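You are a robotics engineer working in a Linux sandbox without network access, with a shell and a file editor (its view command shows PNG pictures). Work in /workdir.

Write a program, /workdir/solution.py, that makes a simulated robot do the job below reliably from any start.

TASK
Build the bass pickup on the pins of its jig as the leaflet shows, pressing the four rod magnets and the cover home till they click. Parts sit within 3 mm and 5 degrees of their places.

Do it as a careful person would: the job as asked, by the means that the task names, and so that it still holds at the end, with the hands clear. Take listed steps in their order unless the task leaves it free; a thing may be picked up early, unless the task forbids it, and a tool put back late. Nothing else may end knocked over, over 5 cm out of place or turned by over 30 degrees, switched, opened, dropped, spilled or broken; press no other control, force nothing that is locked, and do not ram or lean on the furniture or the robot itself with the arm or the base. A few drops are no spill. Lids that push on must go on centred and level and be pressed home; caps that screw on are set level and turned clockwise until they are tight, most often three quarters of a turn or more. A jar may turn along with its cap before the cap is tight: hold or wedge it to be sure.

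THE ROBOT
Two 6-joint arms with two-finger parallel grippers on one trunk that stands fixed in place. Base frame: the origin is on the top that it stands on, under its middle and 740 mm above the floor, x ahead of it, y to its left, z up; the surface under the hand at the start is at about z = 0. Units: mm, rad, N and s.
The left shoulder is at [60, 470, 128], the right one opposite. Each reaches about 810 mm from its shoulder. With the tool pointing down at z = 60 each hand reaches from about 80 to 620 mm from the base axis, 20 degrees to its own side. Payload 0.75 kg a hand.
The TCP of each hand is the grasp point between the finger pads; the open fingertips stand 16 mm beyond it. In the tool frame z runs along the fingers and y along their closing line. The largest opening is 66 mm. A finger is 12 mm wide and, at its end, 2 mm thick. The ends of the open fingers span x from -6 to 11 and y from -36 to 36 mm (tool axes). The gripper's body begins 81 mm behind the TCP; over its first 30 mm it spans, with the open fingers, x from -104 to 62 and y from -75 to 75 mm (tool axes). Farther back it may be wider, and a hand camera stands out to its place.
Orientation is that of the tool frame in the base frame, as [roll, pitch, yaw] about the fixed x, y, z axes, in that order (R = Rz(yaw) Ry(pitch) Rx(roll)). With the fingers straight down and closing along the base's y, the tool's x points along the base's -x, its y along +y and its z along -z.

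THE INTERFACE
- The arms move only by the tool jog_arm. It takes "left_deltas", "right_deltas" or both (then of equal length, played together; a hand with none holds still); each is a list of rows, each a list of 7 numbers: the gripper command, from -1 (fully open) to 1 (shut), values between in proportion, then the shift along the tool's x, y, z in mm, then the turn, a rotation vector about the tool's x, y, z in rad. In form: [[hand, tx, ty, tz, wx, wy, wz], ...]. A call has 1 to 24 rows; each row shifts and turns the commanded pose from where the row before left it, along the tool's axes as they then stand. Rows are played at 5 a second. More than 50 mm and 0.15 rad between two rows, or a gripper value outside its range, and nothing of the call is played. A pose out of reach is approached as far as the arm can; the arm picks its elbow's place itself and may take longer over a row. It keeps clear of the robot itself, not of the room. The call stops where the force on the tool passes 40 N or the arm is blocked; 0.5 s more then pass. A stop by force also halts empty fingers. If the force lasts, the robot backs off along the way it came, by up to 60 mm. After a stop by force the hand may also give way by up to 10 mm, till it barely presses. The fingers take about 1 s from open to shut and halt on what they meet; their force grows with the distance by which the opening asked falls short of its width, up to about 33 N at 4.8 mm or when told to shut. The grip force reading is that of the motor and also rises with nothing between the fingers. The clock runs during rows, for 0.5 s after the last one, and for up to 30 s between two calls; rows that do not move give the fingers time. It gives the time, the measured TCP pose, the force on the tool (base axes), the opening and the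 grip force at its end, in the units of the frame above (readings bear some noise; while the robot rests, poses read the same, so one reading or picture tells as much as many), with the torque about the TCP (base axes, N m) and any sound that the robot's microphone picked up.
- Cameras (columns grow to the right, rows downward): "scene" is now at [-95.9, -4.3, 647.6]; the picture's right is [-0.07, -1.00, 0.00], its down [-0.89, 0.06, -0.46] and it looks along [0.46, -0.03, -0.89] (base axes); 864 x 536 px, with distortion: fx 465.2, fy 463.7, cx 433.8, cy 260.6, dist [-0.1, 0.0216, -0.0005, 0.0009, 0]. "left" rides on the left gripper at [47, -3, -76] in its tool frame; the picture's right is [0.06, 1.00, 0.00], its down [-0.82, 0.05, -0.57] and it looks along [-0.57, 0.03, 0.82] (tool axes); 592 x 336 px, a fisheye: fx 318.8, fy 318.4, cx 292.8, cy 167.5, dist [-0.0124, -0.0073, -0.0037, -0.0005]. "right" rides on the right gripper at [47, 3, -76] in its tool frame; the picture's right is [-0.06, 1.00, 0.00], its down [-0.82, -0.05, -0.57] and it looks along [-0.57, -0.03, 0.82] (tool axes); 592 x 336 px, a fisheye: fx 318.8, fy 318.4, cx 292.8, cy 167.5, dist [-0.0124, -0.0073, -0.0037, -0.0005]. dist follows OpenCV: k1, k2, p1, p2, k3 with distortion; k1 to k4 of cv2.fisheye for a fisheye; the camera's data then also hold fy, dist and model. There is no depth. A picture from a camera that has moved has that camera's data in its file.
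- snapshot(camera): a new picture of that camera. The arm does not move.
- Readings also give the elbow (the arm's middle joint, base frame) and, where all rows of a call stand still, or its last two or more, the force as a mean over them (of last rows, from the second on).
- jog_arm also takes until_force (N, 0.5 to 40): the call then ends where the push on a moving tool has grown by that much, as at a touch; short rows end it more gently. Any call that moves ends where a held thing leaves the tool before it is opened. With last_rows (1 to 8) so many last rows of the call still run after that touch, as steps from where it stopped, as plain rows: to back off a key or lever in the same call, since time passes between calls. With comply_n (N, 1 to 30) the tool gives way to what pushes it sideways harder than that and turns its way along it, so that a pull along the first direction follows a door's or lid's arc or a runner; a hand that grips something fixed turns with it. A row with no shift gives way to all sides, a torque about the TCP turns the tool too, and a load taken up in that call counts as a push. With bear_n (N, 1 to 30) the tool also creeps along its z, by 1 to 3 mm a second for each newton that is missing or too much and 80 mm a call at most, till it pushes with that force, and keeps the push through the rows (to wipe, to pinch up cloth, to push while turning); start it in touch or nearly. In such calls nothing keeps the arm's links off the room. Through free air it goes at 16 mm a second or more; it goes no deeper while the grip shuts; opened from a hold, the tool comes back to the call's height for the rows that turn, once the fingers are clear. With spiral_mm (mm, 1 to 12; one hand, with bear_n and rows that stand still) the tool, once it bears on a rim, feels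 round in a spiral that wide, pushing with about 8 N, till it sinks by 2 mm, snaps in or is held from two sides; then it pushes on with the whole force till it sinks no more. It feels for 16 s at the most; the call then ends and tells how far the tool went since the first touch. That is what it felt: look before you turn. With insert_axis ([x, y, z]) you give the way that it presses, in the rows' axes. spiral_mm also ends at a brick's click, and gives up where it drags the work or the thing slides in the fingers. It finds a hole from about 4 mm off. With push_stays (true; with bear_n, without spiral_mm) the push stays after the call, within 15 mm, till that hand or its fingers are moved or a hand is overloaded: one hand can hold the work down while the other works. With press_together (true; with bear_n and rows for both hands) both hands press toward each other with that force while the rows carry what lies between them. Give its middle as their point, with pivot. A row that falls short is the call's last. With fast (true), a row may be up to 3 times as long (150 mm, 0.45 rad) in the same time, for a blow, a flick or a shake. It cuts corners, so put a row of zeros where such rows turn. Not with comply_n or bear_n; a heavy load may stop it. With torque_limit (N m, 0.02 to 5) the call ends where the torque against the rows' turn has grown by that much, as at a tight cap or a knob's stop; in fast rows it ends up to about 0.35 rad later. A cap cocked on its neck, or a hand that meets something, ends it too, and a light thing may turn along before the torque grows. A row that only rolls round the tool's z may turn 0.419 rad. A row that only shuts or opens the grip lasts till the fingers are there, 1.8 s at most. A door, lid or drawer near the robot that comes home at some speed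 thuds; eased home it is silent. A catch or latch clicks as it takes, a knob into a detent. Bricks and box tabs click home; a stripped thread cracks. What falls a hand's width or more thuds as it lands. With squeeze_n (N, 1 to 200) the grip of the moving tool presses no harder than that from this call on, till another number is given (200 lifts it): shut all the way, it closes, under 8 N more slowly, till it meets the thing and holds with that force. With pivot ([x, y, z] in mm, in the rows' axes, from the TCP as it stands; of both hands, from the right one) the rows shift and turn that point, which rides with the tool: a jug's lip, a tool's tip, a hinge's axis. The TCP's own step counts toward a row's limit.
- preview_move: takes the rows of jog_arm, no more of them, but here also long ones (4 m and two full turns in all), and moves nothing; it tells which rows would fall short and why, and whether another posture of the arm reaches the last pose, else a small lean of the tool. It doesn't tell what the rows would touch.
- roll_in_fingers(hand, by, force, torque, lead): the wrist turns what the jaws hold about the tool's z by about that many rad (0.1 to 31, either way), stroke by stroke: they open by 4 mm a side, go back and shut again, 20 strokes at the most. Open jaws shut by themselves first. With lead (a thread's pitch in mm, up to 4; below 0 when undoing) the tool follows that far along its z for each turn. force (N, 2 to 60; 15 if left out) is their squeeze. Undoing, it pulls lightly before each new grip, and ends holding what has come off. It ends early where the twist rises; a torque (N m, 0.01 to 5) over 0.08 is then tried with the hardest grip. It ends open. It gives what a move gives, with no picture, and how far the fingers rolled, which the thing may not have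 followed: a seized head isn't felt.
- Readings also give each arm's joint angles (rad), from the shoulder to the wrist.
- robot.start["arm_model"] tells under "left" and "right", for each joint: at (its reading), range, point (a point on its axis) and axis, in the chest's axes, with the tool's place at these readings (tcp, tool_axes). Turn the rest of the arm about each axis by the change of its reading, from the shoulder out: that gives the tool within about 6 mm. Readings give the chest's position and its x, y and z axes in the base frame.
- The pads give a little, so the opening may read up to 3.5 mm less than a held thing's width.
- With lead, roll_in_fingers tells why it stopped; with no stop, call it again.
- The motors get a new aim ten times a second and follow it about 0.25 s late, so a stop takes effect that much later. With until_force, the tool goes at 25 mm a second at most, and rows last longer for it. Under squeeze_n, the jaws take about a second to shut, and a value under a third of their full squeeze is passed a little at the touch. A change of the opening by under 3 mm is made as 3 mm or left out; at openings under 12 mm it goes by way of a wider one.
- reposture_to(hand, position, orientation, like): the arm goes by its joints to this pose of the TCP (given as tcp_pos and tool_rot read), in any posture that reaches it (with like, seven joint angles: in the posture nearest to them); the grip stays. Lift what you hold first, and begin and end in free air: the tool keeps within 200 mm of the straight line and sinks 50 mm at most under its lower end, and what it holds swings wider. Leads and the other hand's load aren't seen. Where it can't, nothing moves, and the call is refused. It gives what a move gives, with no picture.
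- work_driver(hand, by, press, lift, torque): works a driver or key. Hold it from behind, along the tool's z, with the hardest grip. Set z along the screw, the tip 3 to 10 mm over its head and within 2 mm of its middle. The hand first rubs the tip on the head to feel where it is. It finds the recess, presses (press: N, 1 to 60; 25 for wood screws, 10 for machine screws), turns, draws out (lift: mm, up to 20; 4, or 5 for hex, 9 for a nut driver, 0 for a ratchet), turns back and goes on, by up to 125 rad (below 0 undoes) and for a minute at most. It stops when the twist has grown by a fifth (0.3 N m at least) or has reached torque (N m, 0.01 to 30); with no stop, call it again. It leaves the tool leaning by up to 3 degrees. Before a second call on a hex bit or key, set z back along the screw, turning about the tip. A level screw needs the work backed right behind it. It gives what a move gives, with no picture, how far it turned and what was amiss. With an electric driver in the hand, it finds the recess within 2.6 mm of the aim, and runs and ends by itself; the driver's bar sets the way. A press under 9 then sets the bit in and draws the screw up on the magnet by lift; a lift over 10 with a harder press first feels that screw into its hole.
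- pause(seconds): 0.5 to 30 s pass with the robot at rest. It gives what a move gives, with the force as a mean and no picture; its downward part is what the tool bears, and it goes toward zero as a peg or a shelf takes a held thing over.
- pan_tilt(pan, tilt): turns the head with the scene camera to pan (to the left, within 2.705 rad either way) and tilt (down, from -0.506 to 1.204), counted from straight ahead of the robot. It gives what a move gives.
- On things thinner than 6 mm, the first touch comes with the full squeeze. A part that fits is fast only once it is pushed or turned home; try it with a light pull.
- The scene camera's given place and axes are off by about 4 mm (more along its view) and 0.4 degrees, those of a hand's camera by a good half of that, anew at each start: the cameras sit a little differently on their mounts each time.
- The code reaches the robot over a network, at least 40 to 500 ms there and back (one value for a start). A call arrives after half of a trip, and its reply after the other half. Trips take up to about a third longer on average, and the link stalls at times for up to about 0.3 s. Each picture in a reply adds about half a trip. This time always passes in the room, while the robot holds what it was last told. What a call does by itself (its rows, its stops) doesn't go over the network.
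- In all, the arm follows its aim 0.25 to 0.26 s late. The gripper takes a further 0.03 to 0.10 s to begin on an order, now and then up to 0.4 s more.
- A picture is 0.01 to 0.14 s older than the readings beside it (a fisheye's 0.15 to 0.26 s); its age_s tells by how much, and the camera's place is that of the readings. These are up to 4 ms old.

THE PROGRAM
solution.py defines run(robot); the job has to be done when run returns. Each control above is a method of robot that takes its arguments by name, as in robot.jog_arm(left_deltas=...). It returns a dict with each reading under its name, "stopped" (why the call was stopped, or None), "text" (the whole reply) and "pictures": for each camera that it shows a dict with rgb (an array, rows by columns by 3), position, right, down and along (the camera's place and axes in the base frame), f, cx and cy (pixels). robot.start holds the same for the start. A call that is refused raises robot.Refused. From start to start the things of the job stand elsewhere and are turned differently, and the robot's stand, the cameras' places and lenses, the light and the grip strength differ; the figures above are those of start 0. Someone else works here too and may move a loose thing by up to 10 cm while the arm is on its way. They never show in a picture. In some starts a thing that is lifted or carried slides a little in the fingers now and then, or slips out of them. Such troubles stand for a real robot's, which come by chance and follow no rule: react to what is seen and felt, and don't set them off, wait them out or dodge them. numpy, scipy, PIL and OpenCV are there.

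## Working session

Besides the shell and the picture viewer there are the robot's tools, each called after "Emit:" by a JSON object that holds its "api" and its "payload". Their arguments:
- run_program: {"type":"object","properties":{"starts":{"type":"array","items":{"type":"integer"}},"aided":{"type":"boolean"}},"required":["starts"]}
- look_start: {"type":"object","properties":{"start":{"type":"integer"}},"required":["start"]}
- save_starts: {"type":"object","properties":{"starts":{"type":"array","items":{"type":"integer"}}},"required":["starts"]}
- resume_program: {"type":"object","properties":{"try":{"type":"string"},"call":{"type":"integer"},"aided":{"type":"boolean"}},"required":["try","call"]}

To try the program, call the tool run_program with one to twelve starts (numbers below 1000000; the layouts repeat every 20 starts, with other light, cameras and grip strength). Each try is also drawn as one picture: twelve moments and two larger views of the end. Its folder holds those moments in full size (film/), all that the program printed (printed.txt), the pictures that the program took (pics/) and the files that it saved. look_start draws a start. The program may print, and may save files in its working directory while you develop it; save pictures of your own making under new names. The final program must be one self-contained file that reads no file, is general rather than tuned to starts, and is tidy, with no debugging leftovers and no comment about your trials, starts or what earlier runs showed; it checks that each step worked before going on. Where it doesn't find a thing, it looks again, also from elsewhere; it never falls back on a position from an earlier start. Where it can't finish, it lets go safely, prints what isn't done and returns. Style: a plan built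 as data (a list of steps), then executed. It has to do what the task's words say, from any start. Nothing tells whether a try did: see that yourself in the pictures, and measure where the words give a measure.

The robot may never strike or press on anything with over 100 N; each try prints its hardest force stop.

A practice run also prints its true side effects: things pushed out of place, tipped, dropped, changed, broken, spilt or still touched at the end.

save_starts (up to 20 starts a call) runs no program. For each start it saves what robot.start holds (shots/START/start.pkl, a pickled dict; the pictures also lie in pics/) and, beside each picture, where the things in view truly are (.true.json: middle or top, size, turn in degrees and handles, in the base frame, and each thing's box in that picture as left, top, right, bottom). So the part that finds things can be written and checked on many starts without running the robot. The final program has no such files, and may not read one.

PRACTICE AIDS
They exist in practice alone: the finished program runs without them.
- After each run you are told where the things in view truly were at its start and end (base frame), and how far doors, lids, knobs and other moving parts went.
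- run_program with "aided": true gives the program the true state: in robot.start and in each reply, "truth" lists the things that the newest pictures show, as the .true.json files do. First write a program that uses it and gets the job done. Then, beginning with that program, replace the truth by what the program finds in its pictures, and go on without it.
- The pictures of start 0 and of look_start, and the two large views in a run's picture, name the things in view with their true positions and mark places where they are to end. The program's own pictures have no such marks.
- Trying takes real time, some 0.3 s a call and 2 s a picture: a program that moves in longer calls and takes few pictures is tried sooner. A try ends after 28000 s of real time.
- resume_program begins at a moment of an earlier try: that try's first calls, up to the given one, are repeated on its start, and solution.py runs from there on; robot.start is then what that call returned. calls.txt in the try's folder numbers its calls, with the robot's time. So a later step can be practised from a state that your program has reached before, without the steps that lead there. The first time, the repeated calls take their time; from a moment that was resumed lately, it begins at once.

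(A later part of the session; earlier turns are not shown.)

```bash
cd /workdir/dev; cat p9_eyes.py p10_grasp.py
```

```text
# ---------------------------------------------------------------- looking

class Eyes:
    """Keeps the bench's record in step with what the cameras show."""

    HEAD_TURNS = [(0.0, 1.05), (-0.5, 1.0), (0.5, 1.0)]

    def __init__(self, robot, bench):
        self.robot, self.bench, self.survey = robot, bench, bench.survey
        self.head = None
        self.misses = []

    def scene_chart(self, head):
        """A chart of the scene camera's picture, brought in line with the survey."""
        if head != self.head:
            self.robot.pan_tilt(pan=head[0], tilt=head[1])
            self.head = head
        self.robot.pause(seconds=0.5)
        view = View(self.robot.snapshot(camera="scene")["pictures"]["scene"])
        view.pose = shifted(view.pose, (self.survey.jig - self.survey.first_jig)[:3, 3] * [1, 1, 0])
        return Chart(view, [(0, self.bench.far_edge), (-600, 600)])

    def find_jig(self):
        for head in self.HEAD_TURNS:
            chart = self.scene_chart(head)
            for merit, pose in chart.find(JIG)[:1]:
                if merit > 0.3:
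                    self.bench.far_edge = chart.far_edge()
                    self.survey.first_jig = flat(*pose[:2, 3], 0, yaw_of(pose) % np.pi)
                    return
        raise Trouble("the jig is not to be seen")

    def levels(self, kind):
        """The heights that a thing may lie at, each with the floor beside it, the usual one first."""
        others = [(height, height) for height in (0, BOARD.height, JIG.height, BAR_TOP + 1)]
        return [(RIB_TOP, BOARD.height)] + others if kind in (LONG_PLATE, SHORT_PLATE) else others

    def seek(self, chart, kind, count, blockers=()):
        """Adds to the record the things of a kind that the chart shows, till it has so many."""
        found = []
        for rank, (base, floor) in enumerate(self.levels(kind) if kind in PARTS else [(0, 0)]):
            if len(self.bench.all(kind)) + sum(merit > 0.6 for merit, _ in found) >= count:
                break
            for merit, pose in chart.find(kind, base, count + 4):
                thing = Thing(kind, pose, floor=floor)
                merit -= 0.1 * bool(rank) + 0.1 * sum(norm((pose[:3, 3] - miss)[:2]) < 12 for miss in self.misses)
                if kind not in PARTS or self.is_plausible(thing, chart.camera[:3, 3], blockers):
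                    found.append((merit, thing))
        for merit, thing in sorted(found, key=lambda entry: -entry[0]):
            same = self.bench.all(kind)
            if merit > 0.35 and len(same) < count and all(norm(thing.place - other.place) > 13 for other in same):
                self.bench.things.append(thing)

    def is_plausible(self, thing, eye, blockers):
        """Whether something carries the thing, nothing else takes its place, and nothing hides it from the eye."""
        middle = thing.place + UP * (1 if thing.kind is MAGNET else 4)
        under, inside = self.bench.obstacles().gaps([(*thing.place[:2], thing.floor - 2), middle])
        screws = apply(self.survey.jig, [(x, y, JIG.height) for x, y in SCREWS])
        return ((thing.floor == 0 or under < 1) and inside > 0
                and np.linalg.norm(screws - thing.place, axis=1).min() > 11
                and not hidden(middle[None], eye, self.bench.work().solids() + list(blockers), 2.5)[0])

    def look_over(self, wanted, needed=None):
        """Finds the wanted numbers of things afresh, and turns the head too if the needed kind is lacking."""
        before, self.bench.things = self.bench.things, []
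        for head in self.HEAD_TURNS:
            chart = self.scene_chart(head)
            for kind, count in wanted.items():
                self.seek(chart, kind, count)
            if needed is None or self.bench.all(needed):
                break
        for thing, old in product(self.bench.things, before):
            if thing.is_like(old):
                thing.pose = old.pose
        self.bench.things += [thing for thing in before if thing.kind not in PARTS and not self.bench.all(thing.kind)]

    def look_for(self, arm, kind):
        """Seeks one thing of a kind in a picture from the hand."""
        view = arm.look()
        chart = Chart(view, [(0, self.bench.far_edge), (-600, 600)])
        self.seek(chart, kind, 1, moved_solids(arm.blockers(), view.pose))

    def sight_jig(self, arm, least):
        """Adds a sighting of the jig to the survey, if its match is good enough."""
        view = arm.look()
        prior, rates = self.survey.expect(arm.hand, view.angles)
        spread = self.survey.doubt(rates)
        fit = view.locate(self.bench.work().shape, prior, spread, arm.blockers(), 4, 3)
        if fit.match > least:
            self.survey.add(arm.hand, view.angles, fit, prior, spread)
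        return fit.match > least

    def sight(self, arm, thing, view, others=()):
        """Mends a thing's pose by a picture from the hand; tells whether the thing is there."""
        axes = in_axes(view.pose[:3, :3])
        spread = axes @ (thing.spread + JITTER) @ axes.T
        blockers = arm.blockers() + moved_solids(others, inverse(view.pose))
        fit = view.locate(thing.shape, inverse(view.pose) @ thing.pose, spread, blockers, 3, 2)
        if fit.match < (0.27 if thing.kind is MAGNET else 0.42):
            return False
        thing.pose = view.pose @ fit.pose
        thing.spread = axes.T @ np.linalg.inv(np.linalg.inv(spread) + fit.information) @ axes
        return True

    def sight_load(self, arm, view):
        """Mends the pose of what the hand holds, which may have slid; raises Trouble if it is not there."""
        if not arm.load:
            raise Trouble("the part has slipped out of the fingers")
        load, mount = arm.load, self.survey.mount(arm.hand)
        axes = in_axes(mount[:3, :3])
        fingers = moved_solids(finger_solids(load.kind.width + 2), inverse(mount)) if load.kind is not MAGNET else []
        still, slid = (view.locate(load.shape, inverse(mount) @ load.pose, axes @ spread @ axes.T, fingers, 3, 2)
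                       for spread in (load.spread, spread_of([5, 1, 5], [0.5, 10, 0.5])))
        fit = slid if slid.match > still.match + 0.07 else still
        if max(still.match, slid.match) < 0.25:
            raise Trouble(f"the {load.kind.name} is not seen in the hand")
        if fit.match > 0.38:
            load.pose, load.spread = mount @ fit.pose, spread_of(0.4, [0.4, 1.0, 0.4])

    def sight_seated(self, arm, kind, goal):
        """The pose on the jig of a part that is seen in its seat, or None."""
        view, work = arm.look(), self.bench.work()
        part = Thing(kind, work.pose @ goal)
        if not self.sight(arm, work, view, part.solids()):
            return None
        part = Thing(kind, work.pose @ goal, spread_of([1.5, 1.5, 1.0], 2))
        if not self.sight(arm, part, view, work.solids() if kind is MAGNET else ()):
            return None
        miss = offset(inverse(work.pose) @ part.pose, goal)
        if norm(miss[:2]) > 2.5 or abs(miss[2]) > 1.6 or norm(miss[3:5]) > 4 * DEG:
            return None
        return nudged(goal, miss * [1, 1, 0, 0, 0, 1]) if kind is COIL else goal


# ---------------------------------------------------------------- grasps

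HOVER = 45.0


def heading_of(thing):
    axis = thing.pose[:3, 2 if thing.kind is MAGNET else 0]
    return np.arctan2(axis[1], axis[0])


def tips_at(point, heading, lean):
    """The tool's pose that has the lowest part of the fingertips at a point."""
    rotation = tool_axes(heading, lean)
    corners = np.array([[x, 0, FINGERTIP] for x in TIP_CORNERS]) @ rotation.T
    share = 0.5 + 0.5 * np.clip(lean / (25 * DEG), -1, 1)
    tip = share * corners[0] + (1 - share) * corners[1]
    return frame(point - np.r_[tip[:2], corners[:, 2].min()], rotation)


class Grasp(namedtuple("Grasp", "arm heading lean roll along gap endwise")):
    """A way to take a thing: the tool's heading, lean and roll, how far from the middle, and the jaws' spare room."""

    def span(self, kind):
        return kind.length if self.endwise else kind.width

    def tool(self, thing):
        heading = self.heading + wrap(heading_of(thing) + self.endwise * np.pi / 2 - self.heading, np.pi)
        ahead, bite = about_z(heading)[:, 0], bite_of(thing)
        if self.roll:
            bite = min(bite, 1.5) + ((self.span(thing.kind) + self.gap) / 2 + 2) * abs(np.sin(self.roll))
        point = thing.place + self.along * ahead + (bite - thing.kind.lying[2, 3]) * UP
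        return frame(point, turn(self.roll * ahead)) @ tips_at(np.zeros(3), heading, self.lean)

    def toward(self, thing):
        """The same hold on the thing as it lies elsewhere."""
        return self._replace(heading=heading_of(thing) + self.endwise * np.pi / 2, gap=8 if self.roll else 14)

    def cost(self, thing, obstacles):
        tool = self.tool(thing)
        poses = [shifted(tool, 3 * UP), backed_off(tool, HOVER)]
        return strain(self.arm, poses, self.span(thing.kind) + self.gap, obstacles, -4) + (14 - self.gap) / 20


def bite_of(thing):
    """How far over the thing's foot the fingertips are to be."""
    on_ribs = thing.place[2] - thing.kind.lying[2, 3] > thing.floor + 5
    return thing.kind.bite if on_ribs else max(thing.kind.bite, 0.0)


def squared(kind, hold):
    """A thing's pose in the tool's axes once the jaws have centred it and turned it in line."""
    axis = hold[:3, 2 if kind is MAGNET else 0]
    return frame(hold[:3, 3] * [1, 0, 1], turn(np.cross(axis, unit(axis * [1, 0, 1]))) @ hold[:3, :3])


def upright_hold(kind, hold):
    """A held thing's pose in the tool's axes, turned so that its top is up and its x toward the heading."""
    if kind is MAGNET:
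        top = hold[:3, 2] * np.sign(hold[:3, 2] @ [1, 0, -1])
        ahead = unit(np.cross([0, 1, 0], top))
    else:
        top, ahead = hold[:3, 2], hold[:3, 0] * -np.sign(hold[0, 0])
    return frame(hold[:3, 3], np.array([ahead, np.cross(top, ahead), top]).T)


def strain(arm, poses, opening, obstacles, least_room=0.0):
    """What it costs the arm to take the poses; infinite where it cannot."""
    cost = 0.0
    for pose in poses:
        q = arm.angles(pose)
        if arm.chain.slack(q) < 0.04:
            return np.inf
        room = obstacles.room(arm.balls(q, opening))
        if room < least_room:
            return np.inf
        cramp = max(0, 1 - room / 2) ** 2 + max(0, q[2] - 2.4)
        cost = max(cost, 0.08 / (arm.chain.slack(q) + 0.02) + abs(q[3]) / 4 + cramp)
    return cost


Move = namedtuple("Move", "cost thing grasp goal")


def cheapest(options):
    """The possible options, each with its cost in first place, in the order of their costs."""
    return sorted((option for option in options if option[0] < np.inf), key=lambda option: option[0])


class Planner:
    """Chooses who takes which thing, how, and whether it first has to be laid down somewhere handier."""

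    FLAT_LEANS = (0, 10, -10, 20, -20, 30, -30, 40, -40, 50, -50)
    MAGNET_LEANS = (-40, -45, -35, -50)

    def __init__(self, arms, bench):
        self.arms, self.bench = arms, bench
        self.tried = []

    def staleness(self, grasp, thing):
        """A cost for a grasp like those that have been tried on the thing before, to no avail."""
        return sum(0.3 + 0.5 * (abs(wrap(old.heading - grasp.heading)) < 0.5) + 0.3 * (old.lean == grasp.lean)
                   for old, place in self.tried if old.arm is grasp.arm and norm(place - thing.place) < 12)

    def fitted(self, grasp, thing, obstacles, to_seat):
        """The cost and the grasp with the opening and the place along the thing that suit its neighbours best."""
        best = np.inf, grasp
        shifts = (0,) if to_seat and thing.kind is MAGNET else (0, -4, 4)
        for shift, gap in product(shifts, (8, 4) if grasp.roll else (14, 8, 4)):
            option = grasp._replace(along=grasp.along + shift, gap=gap)
            if abs(option.along) <= max(6, (thing.kind.length - thing.kind.width) / 2):
                cost = option.cost(thing, obstacles) + abs(shift) / 20
                best = min(best, (cost, option), key=lambda entry: entry[0])
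                if grasp.arm.angles(option.tool(thing)) is None or cost < 1:
                    break
        return best

    def grasps(self, thing, to_seat):
        """The grasps that suit a thing where it lies, each with its cost."""
        quarters, leans, rolls, alongs = (0, 2), self.FLAT_LEANS, (0,), (0,)
        if to_seat and thing.kind is MAGNET:
            leans, alongs = self.MAGNET_LEANS, (-6,)
        elif not to_seat:
            rolls = (0, -12, 12) if thing.kind.height > 4 else rolls
            quarters, alongs = (range(4), alongs) if thing.kind is MAGNET else (quarters, (0, -20, 20))
        obstacles = self.bench.obstacles(thing)
        for arm, quarter, lean, roll, along in product(self.arms, quarters, leans, rolls, alongs):
            grasp = Grasp(arm, heading_of(thing) + quarter * np.pi / 2, lean * DEG, roll * DEG, along, 14, quarter % 2)
            cost, grasp = self.fitted(grasp, thing, obstacles, to_seat)
            if cost < np.inf and not (roll and grasp.endwise):
                cost += abs(lean - leans[0]) * DEG + abs(roll) / 15 + abs(along - alongs[0]) / 20
                yield cost + 0.5 * grasp.endwise + self.staleness(grasp, thing), grasp

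    def seating(self, thing, grasp, seat):
        """The cheapest turn of the seat for a grasp, as cost and pose on the jig."""
        hold = upright_hold(thing.kind, inverse(grasp.tool(thing)) @ thing.pose)
        obstacles = self.bench.obstacles(thing)
        options = []
        for yaw in np.arange(0, 360, 15 if thing.kind is MAGNET else 180) * DEG:
            goal = seat @ flat(0, 0, 0, yaw)
            tool = self.bench.survey.jig @ goal @ inverse(hold)
            poses = [shifted(tool, UP), shifted(tool, HOVER * UP), backed_off(tool, HOVER)]
            cost = strain(grasp.arm, poses, thing.kind.width + (0 if thing.kind is MAGNET else 6), obstacles)
            options.append((cost + 0.4 * abs(np.sin(yaw)), goal))
        return min(options, key=lambda option: option[0])

    def direct_moves(self, things, seat, seatings):
        """The ways to bring one of the things straight to the seat, the cheapest first."""
        moves = []
        for thing in things:
            for cost, grasp in self.grasps(thing, True):
                key = grasp.arm, grasp.lean
                if key not in seatings:
                    seatings[key] = self.seating(thing, grasp, seat)
                moves.append(Move(cost + seatings[key][0], thing, grasp, seatings[key][1]))
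        return cheapest(moves)

    def free_spots(self, thing):
        """Places on the mat with room for the thing and the hand, the roomiest first."""
        grid = np.array(list(product(range(200, 441, 30), range(-300, 301, 30), [6.0])))
        room = Obstacles(self.bench.solids(thing) + self.bench.robot_solids).gaps(grid) - thing.kind.length / 2
        merit = np.minimum(room, 50) - 0.1 * np.linalg.norm(grid - self.bench.survey.jig[:3, 3], axis=1)
        return [grid[i, :2] for i in np.argsort(-merit) if room[i] > 12]

    def layings(self, thing):
        """The thing as it might lie at free spots, for each heading of the hand."""
        return [Thing(thing.kind, flat(*spot, 0, heading) @ thing.kind.lying)
                for spot in self.free_spots(thing)[:24:2] for heading in np.arange(0, 360, 30) * DEG]

    def staging_moves(self, things, seat):
        """The ways to lay one of the things down where it can be taken to the seat, the cheapest first."""
        moves, seatings = [], {}
        for thing in things:
            onward = {laid: self.direct_moves([laid], seat, seatings) for laid in self.layings(thing)}
            obstacles = self.bench.obstacles(thing)
            for cost, grasp in cheapest(self.grasps(thing, False))[:14]:
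                options = [Move(cost + grasp.toward(laid).cost(laid, obstacles) + 2 * ways[0].cost, thing, grasp, laid)
                           for laid, ways in onward.items() if ways]
                moves += cheapest(options)[:2]
        return cheapest(moves)

    def moves(self, things, seat):
        """The easy direct moves, then the hard ones and those by way of a handier place."""
        direct = self.direct_moves(things, seat, {})
        yield from [move for move in direct if move.cost < 2.2]
        hard = [move._replace(cost=2 * move.cost) for move in direct if move.cost >= 2.2]
        yield from cheapest(hard + self.staging_moves(things, seat))

    def destination(self, move):
        """The tool's pose at the end of a move."""
        if isinstance(move.goal, Thing):
            return move.grasp.toward(move.goal).tool(move.goal)
        hold = upright_hold(move.thing.kind, inverse(move.grasp.tool(move.thing)) @ move.thing.pose)
        return self.bench.survey.jig @ move.goal @ inverse(hold)

    def refuge(self, arm):
        """A pose of the tool that lays its load on the mat as it was taken up."""
        obstacles = self.bench.obstacles()
        laid = min(self.layings(arm.load), key=lambda laid: arm.grasp.toward(laid).cost(laid, obstacles))
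        return arm.grasp.toward(laid).tool(laid)

    def pressings(self, point, headings):
        """Arms with poses that put their shut fingertips on a point of the work, the easiest first."""
        obstacles, options = self.bench.obstacles(), []
        for arm, heading, lean in product(self.arms, headings, (0, 15, -15, 30)):
            tool = tips_at(point, heading, lean * DEG)
            cost = strain(arm, [shifted(tool, 5 * UP), shifted(tool, HOVER * UP)], 0, obstacles)
            options.append((cost + abs(lean) * DEG, arm, tool))
        return cheapest(options)
```

```bash
cd /workdir/dev; cat p4_parts.py p5_chart.py p7_bench.py devtail.py
```

```text
# ---------------------------------------------------------------- the things on the bench

PITCH = 19.0
HOLES = [(k - 1.5) * PITCH for k in range(4)]
PINS = [-50.0, 50.0]
SCREWS = list(product((-74, 74), (-29, 29)))
BAR_TOP, PIN_TOP, RIB_TOP = 30.0, 38.0, 16.0
MAGNET_WIDTH, MAGNET_LENGTH, BEVEL = 9.5, 19.0, 0.82


class Kind:
    """A flat-topped thing, its origin under its middle and x along its length.

    A paint is a brightness, warmth and greenness against the mat's, then a tolerance for each."""

    def __init__(self, name, size, paints, rounded=True, holes=(), bite=0.0):
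        self.name, self.paints, self.holes, self.bite = name, np.array(paints), holes, bite
        self.length, self.width, self.height = size
        self.outline = (oval if rounded else oblong)(self.length, self.width)
        self.yaws = np.arange(0, 180, 7.5) * DEG
        self.lying = np.eye(4)
        self.shape = Shape().block(self.outline, 0, self.height)
        for hole in holes:
            self.shape.rim(hole, self.height, hole=True, wall=2)


def row_of_holes(diameter):
    return [circle(diameter, x) for x in HOLES]


LONG_PLATE = Kind("long plate", (112, 32, 2), [(-0.2, 0.45, 0, 0.25, 0.18, 0.1)], bite=-4.0,
                  holes=row_of_holes(9.5) + [circle(4.3, x) for x in PINS])
SHORT_PLATE = Kind("short plate", (83, 26, 2), [(0, 1.3, -0.32, 0.3, 0.35, 0.14)], bite=-2.5,
                   holes=row_of_holes(9.9))
COIL = Kind("coil", (82, 24.8, 11), [(0.3, 1.6, 0, 0.5, 0.4, 0.14), (1.0, 0.95, 0.08, 0.3, 0.3, 0.1)], bite=3.0,
            holes=[oval(69, 11.8)])
COVER = Kind("cover", (88.7, 31.8, 15), [(0.9, 0.66, 0.06, 0.25, 0.16, 0.1)], bite=4.0, holes=row_of_holes(10.2))

MAGNET = Kind("magnet", (MAGNET_LENGTH, MAGNET_WIDTH, 6), [(0.75, 0.4, 0, 0.4, 0.17, 0.08)])
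MAGNET.outline = oblong(MAGNET_LENGTH, MAGNET_WIDTH - 1.5)
MAGNET.lying = frame((0, 0, MAGNET_WIDTH / 2), about_y(np.pi / 2))
MAGNET.shape = Shape().rod(MAGNET_WIDTH, 0, 0, 1 - MAGNET_LENGTH / 2, MAGNET_LENGTH / 2 - 1)
MAGNET.shape.solid(circle(MAGNET_WIDTH), -MAGNET_LENGTH / 2, MAGNET_LENGTH / 2)
for end in (-1, 1):
    MAGNET.shape.rim(circle(MAGNET_WIDTH - 2 * BEVEL), end * MAGNET_LENGTH / 2, end, slopes=(0, 45))
    MAGNET.shape.rim(circle(MAGNET_WIDTH), end * (MAGNET_LENGTH / 2 - BEVEL), end, slopes=(45, 90))

WOOD = [(0.45, 0.95, 0.06, 0.25, 0.2, 0.1)]
BOARD = Kind("parts board", (150, 150, 8), WOOD, rounded=False)
RACK = Kind("magnet rack", (150, 50, 8), WOOD, rounded=False)
RACK.shape.block(oblong(140, 26), RACK.height, 13, 0)

LEAFLET = Kind("leaflet", (430, 60, 0), [(0.7, 0.53, 0.01, 0.3, 0.15, 0.08)], rounded=False)
LEAFLET.yaws = np.arange(-135, -44, 3) * DEG
LEAFLET.shape = Shape().add(Shape().rim(oblong(420, 306, 6), 0), frame((0, 46.5, 132.5), about_x(60 * DEG)))
LEAFLET_ROOM = hull([(x, y, z) for x in (-220, 220) for y, z in ((-42, 0), (120, 280), (175, 280), (175, 0))])

JIG = Kind("jig", (169.6, 79.6, 11.9), [(0.3, 0.38, 0, 0.7, 0.12, 0.07)], rounded=False)
JIG.shape.block(oblong(115.4, 19.8), JIG.height, BAR_TOP, 0)
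for pin in PINS:
    JIG.shape.rod(3.8, pin, 0, BAR_TOP + 0.5, PIN_TOP - 2).solid(circle(3.8, pin), BAR_TOP, PIN_TOP)
for screw in SCREWS:
    JIG.shape.rim(circle(8.6, *screw), JIG.height + 0.3, weight=0.5)

PARTS = (LONG_PLATE, SHORT_PLATE, COIL, COVER, MAGNET)


class Chart:
    """A picture laid out on the bench as seen from above, in which things are sought by paint and outline."""

    STEP = 2.0
    TONES = np.array([[1 / 3, 1, -0.5], [1 / 3, 0, 1], [1 / 3, -1, -0.5]])

    def __init__(self, view, bounds):
        self.view, self.camera = view, view.pose
        self.grid = np.stack(np.meshgrid(*[np.arange(*span, self.STEP) for span in bounds], indexing="ij"), axis=-1)
        colours, seen = self.colours(0.0)
        blue = seen & (colours[..., 2] > 1.15 * colours[..., 0]) & (colours[..., 2] > colours[..., 1])
        self.mat = np.median(colours[blue] if blue.sum() > 500 else colours.reshape(-1, 3), axis=0)

    def colours(self, height):
        points = apply(inverse(self.camera), np.dstack([self.grid, np.full(self.grid.shape[:2], height)]))
        pixels = self.view.project(points)
        return self.view.colours(pixels, self.view.rgb) + 4, self.view.inside(pixels, 0) & (points[..., 2] > 0)

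    def far_edge(self):
        """The x at which the mat ends."""
        colours, seen = self.colours(0.0)
        mat = seen & (np.abs(np.log(colours / self.mat) @ self.TONES[:, 1]) < 0.18)
        return self.grid[np.nonzero(mat.mean(axis=1) > 0.15)[0].max(initial=0), 0, 0]

    def likeness(self, paints, height):
        colours, seen = self.colours(height)
        tones = np.log(colours / self.mat) @ self.TONES
        misfit = np.min([(((tones - paint[:3]) / paint[3:]) ** 2).sum(axis=2) for paint in paints], axis=0)
        return np.float32(seen / (1 + misfit ** 2 / 9))

    def stencil(self, kind, yaw):
        """Weights that sum to one on the thing's face and to minus one round about it."""
        half = int(np.hypot(kind.length, kind.width) / 2 / self.STEP) + 7
        fine = np.zeros((3 * (2 * half + 1),) * 2, np.uint8)
        for (points, _), value in [(kind.outline, 255)] + [(hole, 0) for hole in kind.holes]:
            corners = (points @ about_z(yaw)[:2, :2].T / self.STEP + half) * 3 + 1
            cv2.fillConvexPoly(fine, cv2.convexHull(np.int32(corners[:, ::-1] * 16)), value, cv2.LINE_8, 4)
        face = cv2.resize(fine, None, fx=1 / 3, fy=1 / 3, interpolation=cv2.INTER_AREA) / 255
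        around = (ndimage.distance_transform_edt(face < 0.5) < 4.5) & (face < 0.1)
        return np.float32(face / face.sum() - around / around.sum())

    def candidates(self, kind, base, count):
        """The best scores and poses for a thing that lies on something of the given height."""
        likeness = self.likeness(kind.paints, base + kind.height)
        scores = np.array([cv2.filter2D(likeness, -1, self.stencil(kind, yaw), borderType=cv2.BORDER_REPLICATE)
                           for yaw in kind.yaws])
        best = scores.max(axis=0)
        peaks = np.argwhere((best == ndimage.maximum_filter(best, 9)) & (best > 0.1))
        peaks = sorted(map(tuple, peaks), key=lambda at: -best[at])[:count]
        return [(float(best[at]), flat(*self.grid[at], base, kind.yaws[scores[:, at[0], at[1]].argmax()]) @ kind.lying)
                for at in peaks]

    def find(self, kind, base=0.0, count=4):
        """The candidates with their edges fitted, as merit and pose, the best first."""
        spread = spread_of([4, 4, 0.3], [0.1, 0.1, 4], self.camera[:3, :3].T)
        found = []
        for score, pose in self.candidates(kind, base, count):
            prior = inverse(self.camera) @ pose
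            if kind is MAGNET:
                found.append((score, pose))
            else:
                fit = self.view.locate(kind.shape, prior, spread, tries=1)
                found.append((np.sqrt(score) * fit.match, self.camera @ fit.pose))
        return sorted(found, key=lambda entry: -entry[0])


# ---------------------------------------------------------------- the bench and the room on it

FINGERTIP = 16.0
TIP_CORNERS = (-1.6, 8.3)
WIDEST = 66.0


def finger_section(back, opening, side):
    """The corners of a finger so many mm behind its tip, in the tool's axes."""
    return np.array([[x, side * (opening / 2 + y), FINGERTIP - back]
                     for x in (TIP_CORNERS[0] - 0.35 * back, TIP_CORNERS[1] + 0.19 * back)
                     for y in (0, 2 + 0.46 * back)])


def finger_solids(opening):
    """What the fingers hide from the hand's camera, in the tool's axes."""
    blades = [np.vstack([finger_section(back, opening, side) for back in (0, 60)]) for side in (-1, 1)]
    roots = [[(x, side * (opening / 2 + y), z) for x in (-25, 22) for y in (6, 45) for z in (-16, -60)]
             for side in (-1, 1)]
    return [hull(points) for points in blades + roots]


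@lru_cache(maxsize=None)
def hand_balls(opening):
    """Balls that cover the hand, as rows of place and radius in the tool's axes."""
    rows = []
    for back in (0, 3, 6, 10, 15, 21, 28, 37, 48, 62, 78):
        for side in (-1, 1):
            corners = finger_section(back, opening, side)
            points = np.r_[corners, (corners[:2] + corners[2:]) / 2]
            rows += [(*point, 1.5 + 0.1 * back) for point in points]
    rows += [(x, y, z, 10) for x in (-45, -10, 25, 55) for y in np.linspace(-75, 75, 7) for z in (-81, -111)]
    rows += [(x, y, z, 10) for y in (-22, 0, 22)
             for x, z in ((45, -72), (62, -78), (66, -100), (-65, -86), (-85, -90), (-104, -94), (-115, -118))]
    rows += [(0, 0, z, 55) for z in (-140, -170, -200)] + [(-70, 0, -135, 45)]
    return np.array(rows)


class Obstacles:
    """Convex solids, gathered to tell the room that balls have among them."""

    def __init__(self, solids):
        self.planes = np.float32(np.vstack(solids))
        self.starts = np.cumsum([0] + [len(planes) for planes in solids[:-1]])

    def gaps(self, points):
        heights = self.planes[:, :3] @ np.float32(points).T + self.planes[:, 3:]
        return np.maximum.reduceat(heights, self.starts).min(axis=0)

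    def room(self, balls):
        return float((self.gaps(balls[:, :3]) - balls[:, 3]).min())


class Thing:
    """A thing with its pose, the covariance of that, and the height of the floor beside it."""

    def __init__(self, kind, pose, spread=None, floor=0.0):
        self.kind, self.shape, self.floor = kind, kind.shape, floor
        self.pose = self.first_pose = pose
        self.spread = spread_of([7, 7, 1.5], [1, 1, 10 if kind is MAGNET else 3]) if spread is None else spread

    @property
    def place(self):
        return self.pose[:3, 3]

    def is_like(self, other):
        """Whether both were first seen as the same kind of thing in the same pose."""
        step = offset(self.first_pose, other.first_pose)
        return self.kind is other.kind and norm(step[:3]) < 3 and abs(wrap(norm(step[3:]), np.pi)) < 9 * DEG

    def gap(self, point):
        return float(Obstacles(self.solids()).gaps([point])[0])

    def solids(self):
        return moved_solids([LEAFLET_ROOM] if self.kind is LEAFLET else self.shape.solids, self.pose)


class Bench:
    """What lies about, what is built on the jig so far, and what has been heard."""

    SILL_OVERHANG = 40.0

    def __init__(self, survey):
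        self.survey = survey
        self.things = []
        self.built = []
        self.snaps = self.pops = 0
        self.far_edge = 900.0
        fixed = Shape().solid(circle(56), 0, 700).solid(circle(125), 0, 45)
        for chain in survey.chains.values():
            fixed.solid(circle(250, *chain.shoulder[:2]), 0, 25).solid(circle(170, *chain.shoulder[:2]), 0, 170)
        self.robot_solids = fixed.solids

    def all(self, kind):
        return [thing for thing in self.things if thing.kind is kind]

    def work(self):
        """The jig with what is built on it, as one thing."""
        work = Thing(JIG, self.survey.jig, spread_of(1.2, 0.25))
        work.shape = Shape().add(JIG.shape, np.eye(4))
        for thing in self.built:
            work.shape.add(thing.shape, thing.pose)
        return work

    def loose_solids(self, without=None):
        return [planes for thing in self.things if thing is not without for planes in thing.solids()]

    def solids(self, without=None):
        return self.loose_solids(without) + self.work().solids()

    def obstacles(self, without=None):
        mat, wall = np.array([[[0, 0, 1, 4.0]], [[-1, 0, 0, self.far_edge - self.SILL_OVERHANG]]])
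        return Obstacles(self.solids(without) + self.robot_solids + [mat, wall])

import pickle, time as _time, os
np.set_printoptions(precision=1, suppress=True, linewidth=200)
LOG = []
import builtins, traceback
OUT = open('out.txt', 'w', buffering=1)
REC = [None]
def print(*a, **k): builtins.print(*a, file=OUT, **k)
TAG = ['']
class Recorder:
    def __init__(s, robot): s._r = robot; s.start = robot.start; s.Refused = robot.Refused; s.n = 0; s.truth = None; s.keys = set(robot.start) | {'stopped', 'taken', 'stops so far', 'hardest press of base, trunk or arm so far', 'left_mean force', 'right_mean force'} | {h + " joints allow a turn about the tool's z of" for h in HANDS}
    def __getattr__(s, name):
        def call(**kw):
            r = getattr(s._r, name)(**kw); s.n += 1
            if r.get('truth'): s.truth = r['truth']
            LOG.append(dict(n=s.n, name=name, tag=TAG[0], kw=kw, r={k: v for k, v in r.items() if k != 'pictures'}, pics=r.get('pictures')))
            heard = {k[-(12 if 'touch' in k else 45):]: v for k, v in r.items() if k not in s.keys and not k.startswith('stopped in')} if name != 'preview_move' else None
            if heard or r.get('stopped') and 'until_force' not in kw: print('    #%d' % s.n, str(r.get('stopped') or '').split('hand): ')[-1][:40 if 'sank' not in str(r.get('stopped')) else 7], heard)
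            return r
        return call
_locate = View.locate
_count = [0]
MATCH = [0]
def locate(s, shape, prior, spread, blockers=(), *a, **k):
    fit = _locate(s, shape, prior, spread, blockers, *a, **k); MATCH[0] = fit.match
    if s.fisheye:
        if not hasattr(s, 'im'):
            s.n = REC[0].n; s.k = 0; s.file = 'o%04d_%s.jpg' % (s.n, TAG[0].replace(' ', '_'))
            s.im = cv2.resize(s.rgb[:, 96:496, ::-1].astype(np.uint8), None, fx=2, fy=2, interpolation=cv2.INTER_CUBIC)
        c = [(0, 255, 0), (255, 0, 255), (0, 255, 255), (255, 255, 0)][s.k % 4]
        for p in s.contour(shape, fit.pose, blockers)[1]:
            cv2.circle(s.im, tuple(int(x) for x in ((p - [96, 0] + 0.5) * 2 - 0.5) * 16), 12, c, -1, cv2.LINE_AA, 4)
        cv2.putText(s.im, '%d m%.2f s%.0f' % (s.n, fit.match, fit.support), (4, 18 + 20 * s.k), 0, 0.6, c, 2, cv2.LINE_AA); s.k += 1
        os.makedirs('o', exist_ok=True); cv2.imwrite('o/' + s.file, s.im, [1, 92])
    return fit
View.locate = locate
def dg(step): return step * [1, 1, 1, 1 / DEG, 1 / DEG, 1 / DEG]
def trace(cls, name, after, before=None, tag=None):
    f = getattr(cls, name)
    def g(*a, **k):
        if tag: TAG[0] = tag
        n0 = REC[0].n; b = before(*a, **k) if before else None
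        r = f(*a, **k)
        t = after(r, b, REC[0].n - n0, *a, **k) if after else None
        if t: print(t)
        return r
    setattr(cls, name, g)
CAL = []
trace(Eyes, 'sight_jig', lambda r, b, n, *a: CAL.append('%.2f' % MATCH[0]))
trace(Builder, 'calibrate', lambda r, b, n, s, arm: 'cal %s %s %s' % (arm.hand, ' '.join(CAL), s.survey.errors[12 * HANDS.index(arm.hand):][:12] * np.r_[np.ones(6) / DEG, 1, 1, 1, np.ones(3) / DEG]), lambda *a: CAL.clear(), 'cal')
trace(Builder, 'choose', lambda r, b, n, s, step: '#%d %s %s %s h%.0f l%.0f r%.1f a%.0f g%d e%d cost %.1f at %s' % (REC[0].n, 'STAGE' if isinstance(r[0].goal, Thing) else 'SEAT', step.kind.name, r[0].grasp.arm.hand, r[0].grasp.heading / DEG % 360, r[0].grasp.lean / DEG, *r[0].grasp[3:], r[0].cost, r[0].thing.place.round()), None, 'plan')
trace(Builder, 'fetch', lambda r, b, n, *a: None, None, 'pick')
trace(Builder, 'seat', None, None, 'seat')
trace(Builder, 'check', None, None, 'check')
trace(Builder, 'lay_down', None, None, 'lay')
trace(Eyes, 'sight', lambda r, b, n, s, arm, t, *a: '  s #%d %s m%.2f %s' % (REC[0].n, t.kind.name[:6], MATCH[0], dg(offset(t.pose, b))[[0, 1, 2, 5]]) if t.kind is not JIG or not r else None, lambda s, arm, t, *a: t.pose)
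LM = [0]
trace(Eyes, 'sight_load', lambda r, b, n, s, arm, v: LM.__setitem__(0, 'm%.2f slid %s' % (MATCH[0], dg(offset(arm.load.pose, b))[[0, 1, 2, 4]])) or (None if norm(offset(arm.load.pose, b)[:3]) < 1.5 else '  l #%d %s' % (REC[0].n, LM[0])), lambda s, arm, v: arm.load.pose)
def rel(arm, tool): 
    h = upright_hold(arm.load.kind, arm.load.pose) if arm.load else np.eye(4)
    return dg(offset(inverse(tool @ h) @ arm.pose @ h, np.eye(4)))
trace(Builder, 'aim', lambda r, b, n, s, arm, work, goal: '  a #%d %s %s jig m%.2f %s' % (REC[0].n, rel(arm, r), LM[0], MATCH[0], offset(work.pose, s.survey.jig)[:3]))
trace(Arm, 'touch', lambda r, b, n, arm, goal, **k: '  t %s %d %s F%s' % (r, n, rel(arm, goal), arm.force))
trace(Arm, 'steer', lambda r, b, n, arm, goal, *a: '  t %s %d %s' % (r, n, rel(arm, goal)))
trace(Eyes, 'sight_seated', lambda r, b, n, *a: '  c %s' % (r is not None))
trace(Arm, 'push', lambda r, b, n, arm, f: '  p %d F%s' % (f, arm.force))
trace(Arm, 'take', lambda r, b, n, arm, load, span: '  g %.1f %s' % (arm.opening, load.place))
_run = run
def run(robot):
    robot = REC[0] = Recorder(robot)
    try: _run(robot)
    except Exception as e: print(traceback.format_exc()); builtins.print('EXC', repr(e))
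    finally: pickle.dump(dict(start=robot.start, log=LOG), open('log.pkl', 'wb'))
```

```bash
cd /workdir/dev; cat p1_geom.py p2_shapes.py p3_view.py
```

```text
from collections import namedtuple
from functools import lru_cache
from itertools import islice, product

import cv2
import numpy as np
from scipy import ndimage
from scipy.spatial import ConvexHull

UP = np.array([0.0, 0.0, 1.0])
DEG = np.pi / 180


# ---------------------------------------------------------------- geometry

def turn(vector):
    return cv2.Rodrigues(np.asarray(vector, float).reshape(3, 1))[0]


def turn_vector(rotation):
    skew = np.array([rotation[2, 1] - rotation[1, 2], rotation[0, 2] - rotation[2, 0],
                     rotation[1, 0] - rotation[0, 1]]) / 2
    if np.trace(rotation) > 2.99:
        return skew * (1 + skew @ skew / 6)
    return cv2.Rodrigues(np.ascontiguousarray(rotation))[0].ravel()


def about_x(angle):
    c, s = np.cos(angle), np.sin(angle)
    return np.array([[1, 0, 0], [0, c, -s], [0, s, c]])


def about_y(angle):
    c, s = np.cos(angle), np.sin(angle)
    return np.array([[c, 0, s], [0, 1, 0], [-s, 0, c]])


def about_z(angle):
    c, s = np.cos(angle), np.sin(angle)
    return np.array([[c, -s, 0], [s, c, 0], [0, 0, 1]])


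def frame(position=(0, 0, 0), rotation=np.eye(3)):
    pose = np.eye(4)
    pose[:3, :3] = rotation
    pose[:3, 3] = position
    return pose


def inverse(pose):
    return frame(-pose[:3, :3].T @ pose[:3, 3], pose[:3, :3].T)


def apply(pose, points):
    return np.asarray(points, float) @ pose[:3, :3].T + pose[:3, 3]


def shifted(pose, shift):
    return frame(pose[:3, 3] + shift, pose[:3, :3])


def nudged(pose, step):
    """The pose moved by step[:3] and turned about its own origin by step[3:], in the outer axes."""
    return frame(pose[:3, 3] + step[:3], turn(step[3:]) @ pose[:3, :3])


def offset(pose, reference):
    """The step that nudges the reference to the pose."""
    return np.r_[pose[:3, 3] - reference[:3, 3], turn_vector(pose[:3, :3] @ reference[:3, :3].T)]


def flat(x, y, z, yaw):
    return frame((x, y, z), about_z(yaw))


def yaw_of(pose):
    return np.arctan2(pose[1, 0], pose[0, 0])


def tilt_of(pose):
    return np.arccos(np.clip(pose[2, 2], -1, 1))


def wrap(angle, period=2 * np.pi):
    return (angle + period / 2) % period - period / 2


def norm(vector):
    return float(np.linalg.norm(vector))


def unit(vectors):
    return vectors / np.maximum(np.linalg.norm(vectors, axis=-1, keepdims=True), 1e-9)


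def cross_matrix(v):
    return np.array([[0, -v[2], v[1]], [v[2], 0, -v[0]], [-v[1], v[0], 0]])


def tool_axes(heading, lean=0.0):
    """Fingers down, the camera looking toward the heading; a positive lean raises the camera's side."""
    return about_z(heading) @ about_y(np.pi + lean)


class Chain:
    """The kinematics of one arm: waist, shoulder, elbow and a wrist of three meeting axes."""

    JOINTS = [0, 1, 3, 4, 5, 6]

    def __init__(self, model, chest):
        at = np.array(model["at"])[self.JOINTS]
        points = np.array(model["point"])[self.JOINTS] + chest
        self.limits = np.array(model["range"])[self.JOINTS]
        self.side = np.sign(model["axis"][0][2])
        self.shoulder = points[1]
        self.upper = norm(points[2] - points[1])
        self.fore = norm(points[4] - points[2])
        self.hand = norm(np.array(model["tcp"]) + chest - points[4])
        azimuth = self.side * at[0]
        outward = np.array([np.cos(azimuth), np.sin(azimuth), 0])
        self.crank = np.arctan2((points[2] - points[1]) @ outward, points[2, 2] - points[1, 2]) - at[1]

    def links(self, q):
        """The tool's pose, and each joint's axis and a point on it."""
        waist = about_z(self.side * q[0])
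        fore = waist @ about_y(q[1] + q[2])
        rolled = fore @ about_z(self.side * q[3])
        tool = rolled @ about_y(q[4]) @ about_z(self.side * q[5])
        bend = q[1] + self.crank
        elbow = self.shoulder + waist @ [self.upper * np.sin(bend), 0, self.upper * np.cos(bend)]
        wrist = elbow + self.fore * fore[:, 2]
        axes = np.array([self.side * UP, waist[:, 1], waist[:, 1], self.side * fore[:, 2], rolled[:, 1],
                         self.side * tool[:, 2]])
        points = np.array([self.shoulder, self.shoulder, elbow, wrist, wrist, wrist])
        return frame(wrist + self.hand * tool[:, 2], tool), axes, points

    def pose(self, q):
        return self.links(q)[0]

    def jacobian(self, q, point):
        _, axes, points = self.links(q)
        return np.hstack([np.cross(axes, point - points), axes]).T

    def joints(self, pose, near=None):
        """The elbow-up angles for a pose, limits aside; None beyond the arm's length."""
        reach = pose[:3, 3] - self.hand * pose[:3, 2] - self.shoulder
        azimuth = np.arctan2(reach[1], reach[0])
        cosine = (reach @ reach - self.upper ** 2 - self.fore ** 2) / (2 * self.upper * self.fore)
        if abs(cosine) >= 1:
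            return None
        bend = np.arccos(cosine)
        upper = (np.arctan2(np.hypot(*reach[:2]), reach[2])
                 - np.arctan2(self.fore * np.sin(bend), self.upper + self.fore * cosine))
        wrist = (about_z(azimuth) @ about_y(upper + bend)).T @ pose[:3, :3]
        q = np.array([self.side * azimuth, upper - self.crank, bend + self.crank,
                      self.side * np.arctan2(wrist[1, 2], wrist[0, 2]),
                      np.arctan2(np.hypot(wrist[0, 2], wrist[1, 2]), wrist[2, 2]),
                      self.side * np.arctan2(wrist[2, 1], -wrist[2, 0])])
        if near is not None:
            q[5] = near[5] + wrap(q[5] - near[5])
        return q

    def slack(self, q):
        """How far the angles are from their ends, the trunk, a stretched elbow and a straight wrist."""
        if q is None:
            return -1.0
        return min((q - self.limits[:, 0]).min(), (self.limits[:, 1] - q).min(), 3 * (1.33 - q[0]),
                   q[2] - self.crank - 0.2, q[4] - 0.25, 2.0 - abs(q[3]))


# ---------------------------------------------------------------- shapes

def oval(length, width, spacing=2.0, x=0.0, y=0.0):
    """Points and outward normals round an oval with half-circle ends."""
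    radius, half = width / 2, (length - width) / 2
    count = max(6, int(np.pi * radius / spacing))
    angles = (np.arange(count) + 0.5) / count * np.pi - np.pi / 2
    normals = np.c_[np.cos(angles), np.sin(angles)]
    points = normals * radius + [half, 0]
    count = int(2 * half / spacing)
    if count:
        along = half - (np.arange(count) + 0.5) / count * 2 * half
        points = np.r_[points, np.c_[along, np.full(count, radius)]]
        normals = np.r_[normals, np.tile([0.0, 1.0], (count, 1))]
    return np.r_[points, -points] + [x, y], np.r_[normals, -normals]


def circle(diameter, x=0.0, y=0.0):
    return oval(diameter, diameter, 1.5, x, y)


def oblong(length, width, spacing=2.5):
    rows = []
    for size, other, normal in ((length, width, (0.0, 1.0)), (width, length, (1.0, 0.0))):
        count = int(size / spacing)
        along = ((np.arange(count) + 0.5) / count - 0.5) * size
        rows.append(np.c_[np.outer(along, normal[::-1]) + np.multiply(normal, other / 2),
                          np.tile(normal, (count, 1))])
    rows = np.vstack(rows)
    return np.r_[rows[:, :2], -rows[:, :2]], np.r_[rows[:, 2:], -rows[:, 2:]]


class Shape:
    """A thing as the cameras see it: edges between faces, upright rods, and convex solids that hide."""

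    def __init__(self):
        self.edges = np.zeros((0, 14))
        self.rods = []
        self.solids = []

    def rim(self, outline, z, facing=1, hole=False, weight=1.0, wall=0.0, slopes=(0, 90)):
        """The edge between a face that looks up or down and a wall of the given height, each with its slope."""
        points, normals = outline
        count = len(points)
        sides = np.c_[-normals if hole else normals, np.zeros(count)]
        faces = [facing * UP * np.cos(slope * DEG) + sides * np.sin(slope * DEG) for slope in slopes]
        rows = np.c_[points, np.full(count, z), np.cross(UP, sides), faces[0], faces[1],
                     np.full(count, weight), np.full(count, wall)]
        self.edges = np.r_[self.edges, rows]
        return self

    def solid(self, outline, bottom, top):
        points, normals = outline
        angles = np.arange(0, 360, 90 if len(np.unique(normals, axis=0)) == 4 else 15) * DEG
        normals = np.c_[np.cos(angles), np.sin(angles)]
        planes = np.c_[normals, np.zeros(len(angles)), -(points @ normals.T).max(axis=0)]
        self.solids.append(np.r_[planes, [[0, 0, 1, -top], [0, 0, -1, bottom]]])
        return self

    def block(self, outline, bottom, top, foot_weight=0.3):
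        self.rim(outline, top, wall=top - bottom).solid(outline, bottom, top)
        return self.rim(outline, bottom, -1, weight=foot_weight) if foot_weight else self

    def rod(self, diameter, x, y, bottom, top, weight=1.0):
        self.rods.append((np.array([x, y, bottom]), np.array([x, y, top]), diameter / 2, weight))
        return self

    def add(self, other, pose):
        rotation = pose[:3, :3]
        edges = other.edges.copy()
        edges[:, :12] = (edges[:, :12].reshape(-1, 4, 3) @ rotation.T).reshape(-1, 12)
        edges[:, :3] += pose[:3, 3]
        self.edges = np.r_[self.edges, edges]
        self.rods += [(apply(pose, a), apply(pose, b), radius, weight) for a, b, radius, weight in other.rods]
        self.solids += moved_solids(other.solids, pose)
        return self

    def outline(self, eye, others=()):
        """The edge points seen from the eye, their tangents and their weights."""
        edges = self.edges
        sight = unit(eye - edges[:, :3])
        face, side = (sight * edges[:, 6:9]).sum(axis=1), (sight * edges[:, 9:12]).sum(axis=1)
        thin_wall = (side > 0) & (face > 0) & (np.abs(side * edges[:, 13] - 1.2) < 0.9)
        rows = [np.c_[edges[:, :6], edges[:, 12] * np.where(thin_wall, 0.3, 1)][(face > 0.05) | (side > 0.08)]]
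        for bottom, top, radius, weight in self.rods:
            axis = unit(top - bottom)
            aside = unit(np.cross(axis, eye - bottom)) * radius
            count = max(2, int(norm(np.cross(top - bottom, unit(eye - bottom))) / 1.2))
            middle = bottom + np.outer((np.arange(count) + 0.5) / count, top - bottom)
            rows.append(np.c_[np.r_[middle + aside, middle - aside], np.tile(np.r_[axis, weight], (2 * count, 1))])
        rows = np.vstack(rows)
        rows = rows[~hidden(rows[:, :3], eye, self.solids, -0.6) & ~hidden(rows[:, :3], eye, others, 0.8)]
        return rows[:, :3], rows[:, 3:6], rows[:, 6]


def moved_solids(solids, pose):
    back = inverse(pose)
    return [planes @ back for planes in solids]


def hull(points):
    return np.unique(np.round(ConvexHull(points).equations, 6), axis=0)


def hidden(points, eye, solids, growth):
    """Which points lie behind any of the convex solids, each grown by so many mm."""
    result = np.zeros(len(points), bool)
    for planes in solids:
        start = points @ planes[:, :3].T + planes[:, 3] - growth
        rate = (eye - points) @ planes[:, :3].T
        rate[np.abs(rate) < 1e-9] = 1e-9
        crossing = -start / rate
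        enter = np.where(rate < 0, crossing, 0).max(axis=1, initial=0)
        leave = np.where(rate > 0, crossing, 1).min(axis=1, initial=1)
        result |= enter < leave
    return result


# ---------------------------------------------------------------- pictures

class View:
    """One picture with its camera; poses of things are given in the camera's axes."""

    def __init__(self, picture):
        self.rgb = np.asarray(picture["rgb"], np.float32)
        self.smooth = cv2.GaussianBlur(self.rgb, (0, 0), 0.7)
        left, _, right = np.linalg.svd(np.array([picture["right"], picture["down"], picture["along"]]).T)
        self.pose = frame(picture["position"], left @ right)
        self.focal = np.array([picture["f"], picture.get("fy", picture["f"])])
        self.centre = np.array([picture["cx"], picture["cy"]])
        self.dist = np.r_[picture.get("dist", []), np.zeros(5)][:5]
        self.fisheye = picture.get("model") == "fisheye"

    def project(self, points):
        k = self.dist
        if self.fisheye:
            radius = np.maximum(np.hypot(points[..., 0], points[..., 1]), 1e-9)
            angle = np.arctan2(radius, points[..., 2])
            square = np.minimum(angle ** 2, 1.7)
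            bent = angle * (1 + square * (k[0] + square * (k[1] + square * (k[2] + square * k[3]))))
            return points[..., :2] * (bent / radius)[..., None] * self.focal + self.centre
        depth = np.maximum(points[..., 2], 1e-3)
        x, y = points[..., 0] / depth, points[..., 1] / depth
        square = np.minimum(x * x + y * y, 2.5)
        radial = 1 + square * (k[0] + square * (k[1] + square * k[4]))
        bent = np.stack([x * radial + 2 * k[2] * x * y + k[3] * (square + 2 * x * x),
                         y * radial + k[2] * (square + 2 * y * y) + 2 * k[3] * x * y], axis=-1)
        return bent * self.focal + self.centre

    def inside(self, pixels, border=3):
        height, width = self.rgb.shape[:2]
        return ((pixels > border) & (pixels < [width - 1 - border, height - 1 - border])).all(axis=-1)

    def colours(self, pixels, image=None):
        return cv2.remap(self.smooth if image is None else image, pixels.astype(np.float32), None,
                         cv2.INTER_LINEAR, borderMode=cv2.BORDER_REPLICATE)

    def contour(self, shape, pose, blockers=(), border=3):
        """A shape's visible edge points: in its own axes, as pixels, their pixel normals, their weights."""
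        back = inverse(pose)
        points, tangents, weights = shape.outline(back[:3, 3], moved_solids(blockers, back))
        pixels = self.project(apply(pose, points))
        along = self.project(apply(pose, points + 0.1 * tangents)) - pixels
        keep = self.inside(pixels, border)
        spacing = np.minimum(np.linalg.norm(along, axis=1) * 10, 1)
        return points[keep], pixels[keep], (unit(along)[:, ::-1] * [1, -1])[keep], (weights * spacing)[keep]

    def edge_offsets(self, pixels, normals, reach):
        """How far along each normal the likeliest edge lies, and its strength."""
        steps = np.arange(-reach - 1.5, reach + 1.6, 0.5)
        line = pixels[:, None] + normals[:, None] * steps[:, None]
        aside = (normals[:, ::-1] * [0.8, -0.8])[:, None]
        profile = (self.colours(line + aside) + self.colours(line - aside)) / 2
        slope = np.linalg.norm(profile[:, 2:] - profile[:, :-2], axis=2)
        before, here, after = slope[:, :-2], slope[:, 1:-1], slope[:, 2:]
        steps = steps[2:-2]
        peaks = np.where((here >= before) & (here > after), here, 0)
        best = (np.sqrt(peaks) * np.exp(-0.5 * (steps / reach) ** 2)).argmax(axis=1)
        at = np.arange(len(pixels)), best
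        bend = np.minimum(before[at] - 2 * here[at] + after[at], -1e-6)
        return steps[best] + 0.25 * np.clip((before[at] - after[at]) / bend, -1, 1), peaks[at]

    def pixel_rates(self, pose, points, normals):
        """Pixels moved along the normals for each unit of a nudge of the pose."""
        seen = apply(pose, points)
        pixels = self.project(seen)
        rates = np.stack([((self.project(seen + 0.01 * axis) - pixels) * normals).sum(axis=1) * 100
                          for axis in np.eye(3)], axis=1)
        return np.c_[rates, np.cross(seen - pose[:3, 3], rates)]

    def refine(self, shape, pose, prior, spread, blockers=(), reaches=(6, 4, 3, 2, 2, 1.5, 1.5)):
        """Fits a shape's edges to the picture's, given a prior pose and its covariance."""
        stiffness = np.linalg.inv(spread)
        fit = Fit(pose, np.zeros((6, 6)), 0.0, 0.0)
        for reach in reaches:
            points, pixels, normals, weights = self.contour(shape, pose, blockers)
            if len(points) < 6:
                return Fit(pose, np.zeros((6, 6)), 0.0, 0.0)
            offsets, strength = self.edge_offsets(pixels, normals, reach)
            rates = self.pixel_rates(pose, points, normals)
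            trust = weights * np.clip((strength - 2) / 10, 0, 1)
            drift, step = offset(pose, prior), np.zeros(6)
            for scale in (reach / 2, reach / 3, max(reach / 4, 0.45)):
                heed = EDGE_WEIGHT * trust / (1 + ((offsets - rates @ step) / scale) ** 2) ** 2
                information = rates.T @ (rates * heed[:, None])
                step = np.linalg.solve(information + stiffness, rates.T @ (heed * offsets) - stiffness @ drift)
            pose = nudged(pose, step)
            support = float((trust * np.exp(-0.5 * ((offsets - rates @ step) / 0.8) ** 2)).sum())
            fit = Fit(pose, information, support / weights.sum(), support)
        return fit

    def likely_shifts(self, shape, pose, spread, blockers, count):
        """The nudges within the prior that slide the shape's outline onto the most edges."""
        points, pixels, normals, weights = self.contour(shape, pose, blockers, border=-20)
        if len(points) < 6:
            return []
        middle = points.mean(axis=0, keepdims=True)
        rates = np.vstack([self.pixel_rates(pose, middle, axis[None]) for axis in np.eye(2)])
        scatter = rates @ spread @ rates.T + np.eye(2)
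        spans = np.minimum(3 * np.sqrt(np.diag(scatter)), 70)
        grid = np.stack(np.meshgrid(*[np.arange(-span, span + 1, 1.5) for span in spans]), axis=-1)
        gradients = [cv2.GaussianBlur(cv2.Sobel(self.rgb, cv2.CV_32F, dx, 1 - dx) / 8, (0, 0), 1.3) for dx in (1, 0)]
        score = np.zeros(grid.shape[:2])
        for i in range(0, len(points), 1 + len(points) // 120):
            across, down = (self.colours(pixels[i] + grid, image) for image in gradients)
            normal = np.linalg.norm(across * normals[i, 0] + down * normals[i, 1], axis=2)
            tangent = np.linalg.norm(across * normals[i, 1] - down * normals[i, 0], axis=2)
            score += weights[i] * np.tanh(np.maximum(normal - tangent, 0) / 8) * self.inside(pixels[i] + grid, 0)
        score *= np.exp(-0.03 * ((grid @ np.linalg.inv(scatter)) * grid).sum(axis=2))
        peaks = np.argwhere((score == ndimage.maximum_filter(score, 5)) & (score > 0))
        peaks = sorted(peaks, key=lambda at: -score[tuple(at)])[:count]
        return [spread @ rates.T @ np.linalg.solve(scatter, grid[tuple(at)]) for at in peaks]

    def locate(self, shape, prior, spread, blockers=(), tries=3, rounds=1):
        """The best fit of a shape that is expected near the prior pose."""
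        stiffness = np.linalg.inv(spread)

        def merit(fit):
            drift = offset(fit.pose, prior)
            return np.sqrt(fit.support * fit.match) * np.exp(-0.008 * drift @ stiffness @ drift)
        best, start = self.refine(shape, prior, prior, spread, blockers), prior
        for _ in range(rounds):
            starts = [nudged(start, step) for step in self.likely_shifts(shape, start, spread, blockers, tries)]
            best = max([best] + [self.refine(shape, pose, prior, spread, blockers) for pose in starts], key=merit)
            wider = self.refine(shape, best.pose, prior, spread, blockers, (12, 8, 5, 3, 2, 1.5, 1.5))
            best = max(best, wider, key=merit)
            start = best.pose
        return best


EDGE_WEIGHT = 0.5


class Fit:
    """A fitted pose, what the picture tells of it, and the share and number of its edges that were found."""

    def __init__(self, pose, information, match, support):
        self.pose, self.information, self.match, self.support = pose, information, match, support


def spread_of(shift, angle, rotation=np.eye(3)):
    """The covariance of a pose from its errors along and about the given axes (mm, degrees)."""
    axes = np.kron(np.eye(2), rotation)
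    return axes @ np.diag(np.r_[np.ones(3) * shift, np.ones(3) * angle * DEG] ** 2) @ axes.T
```

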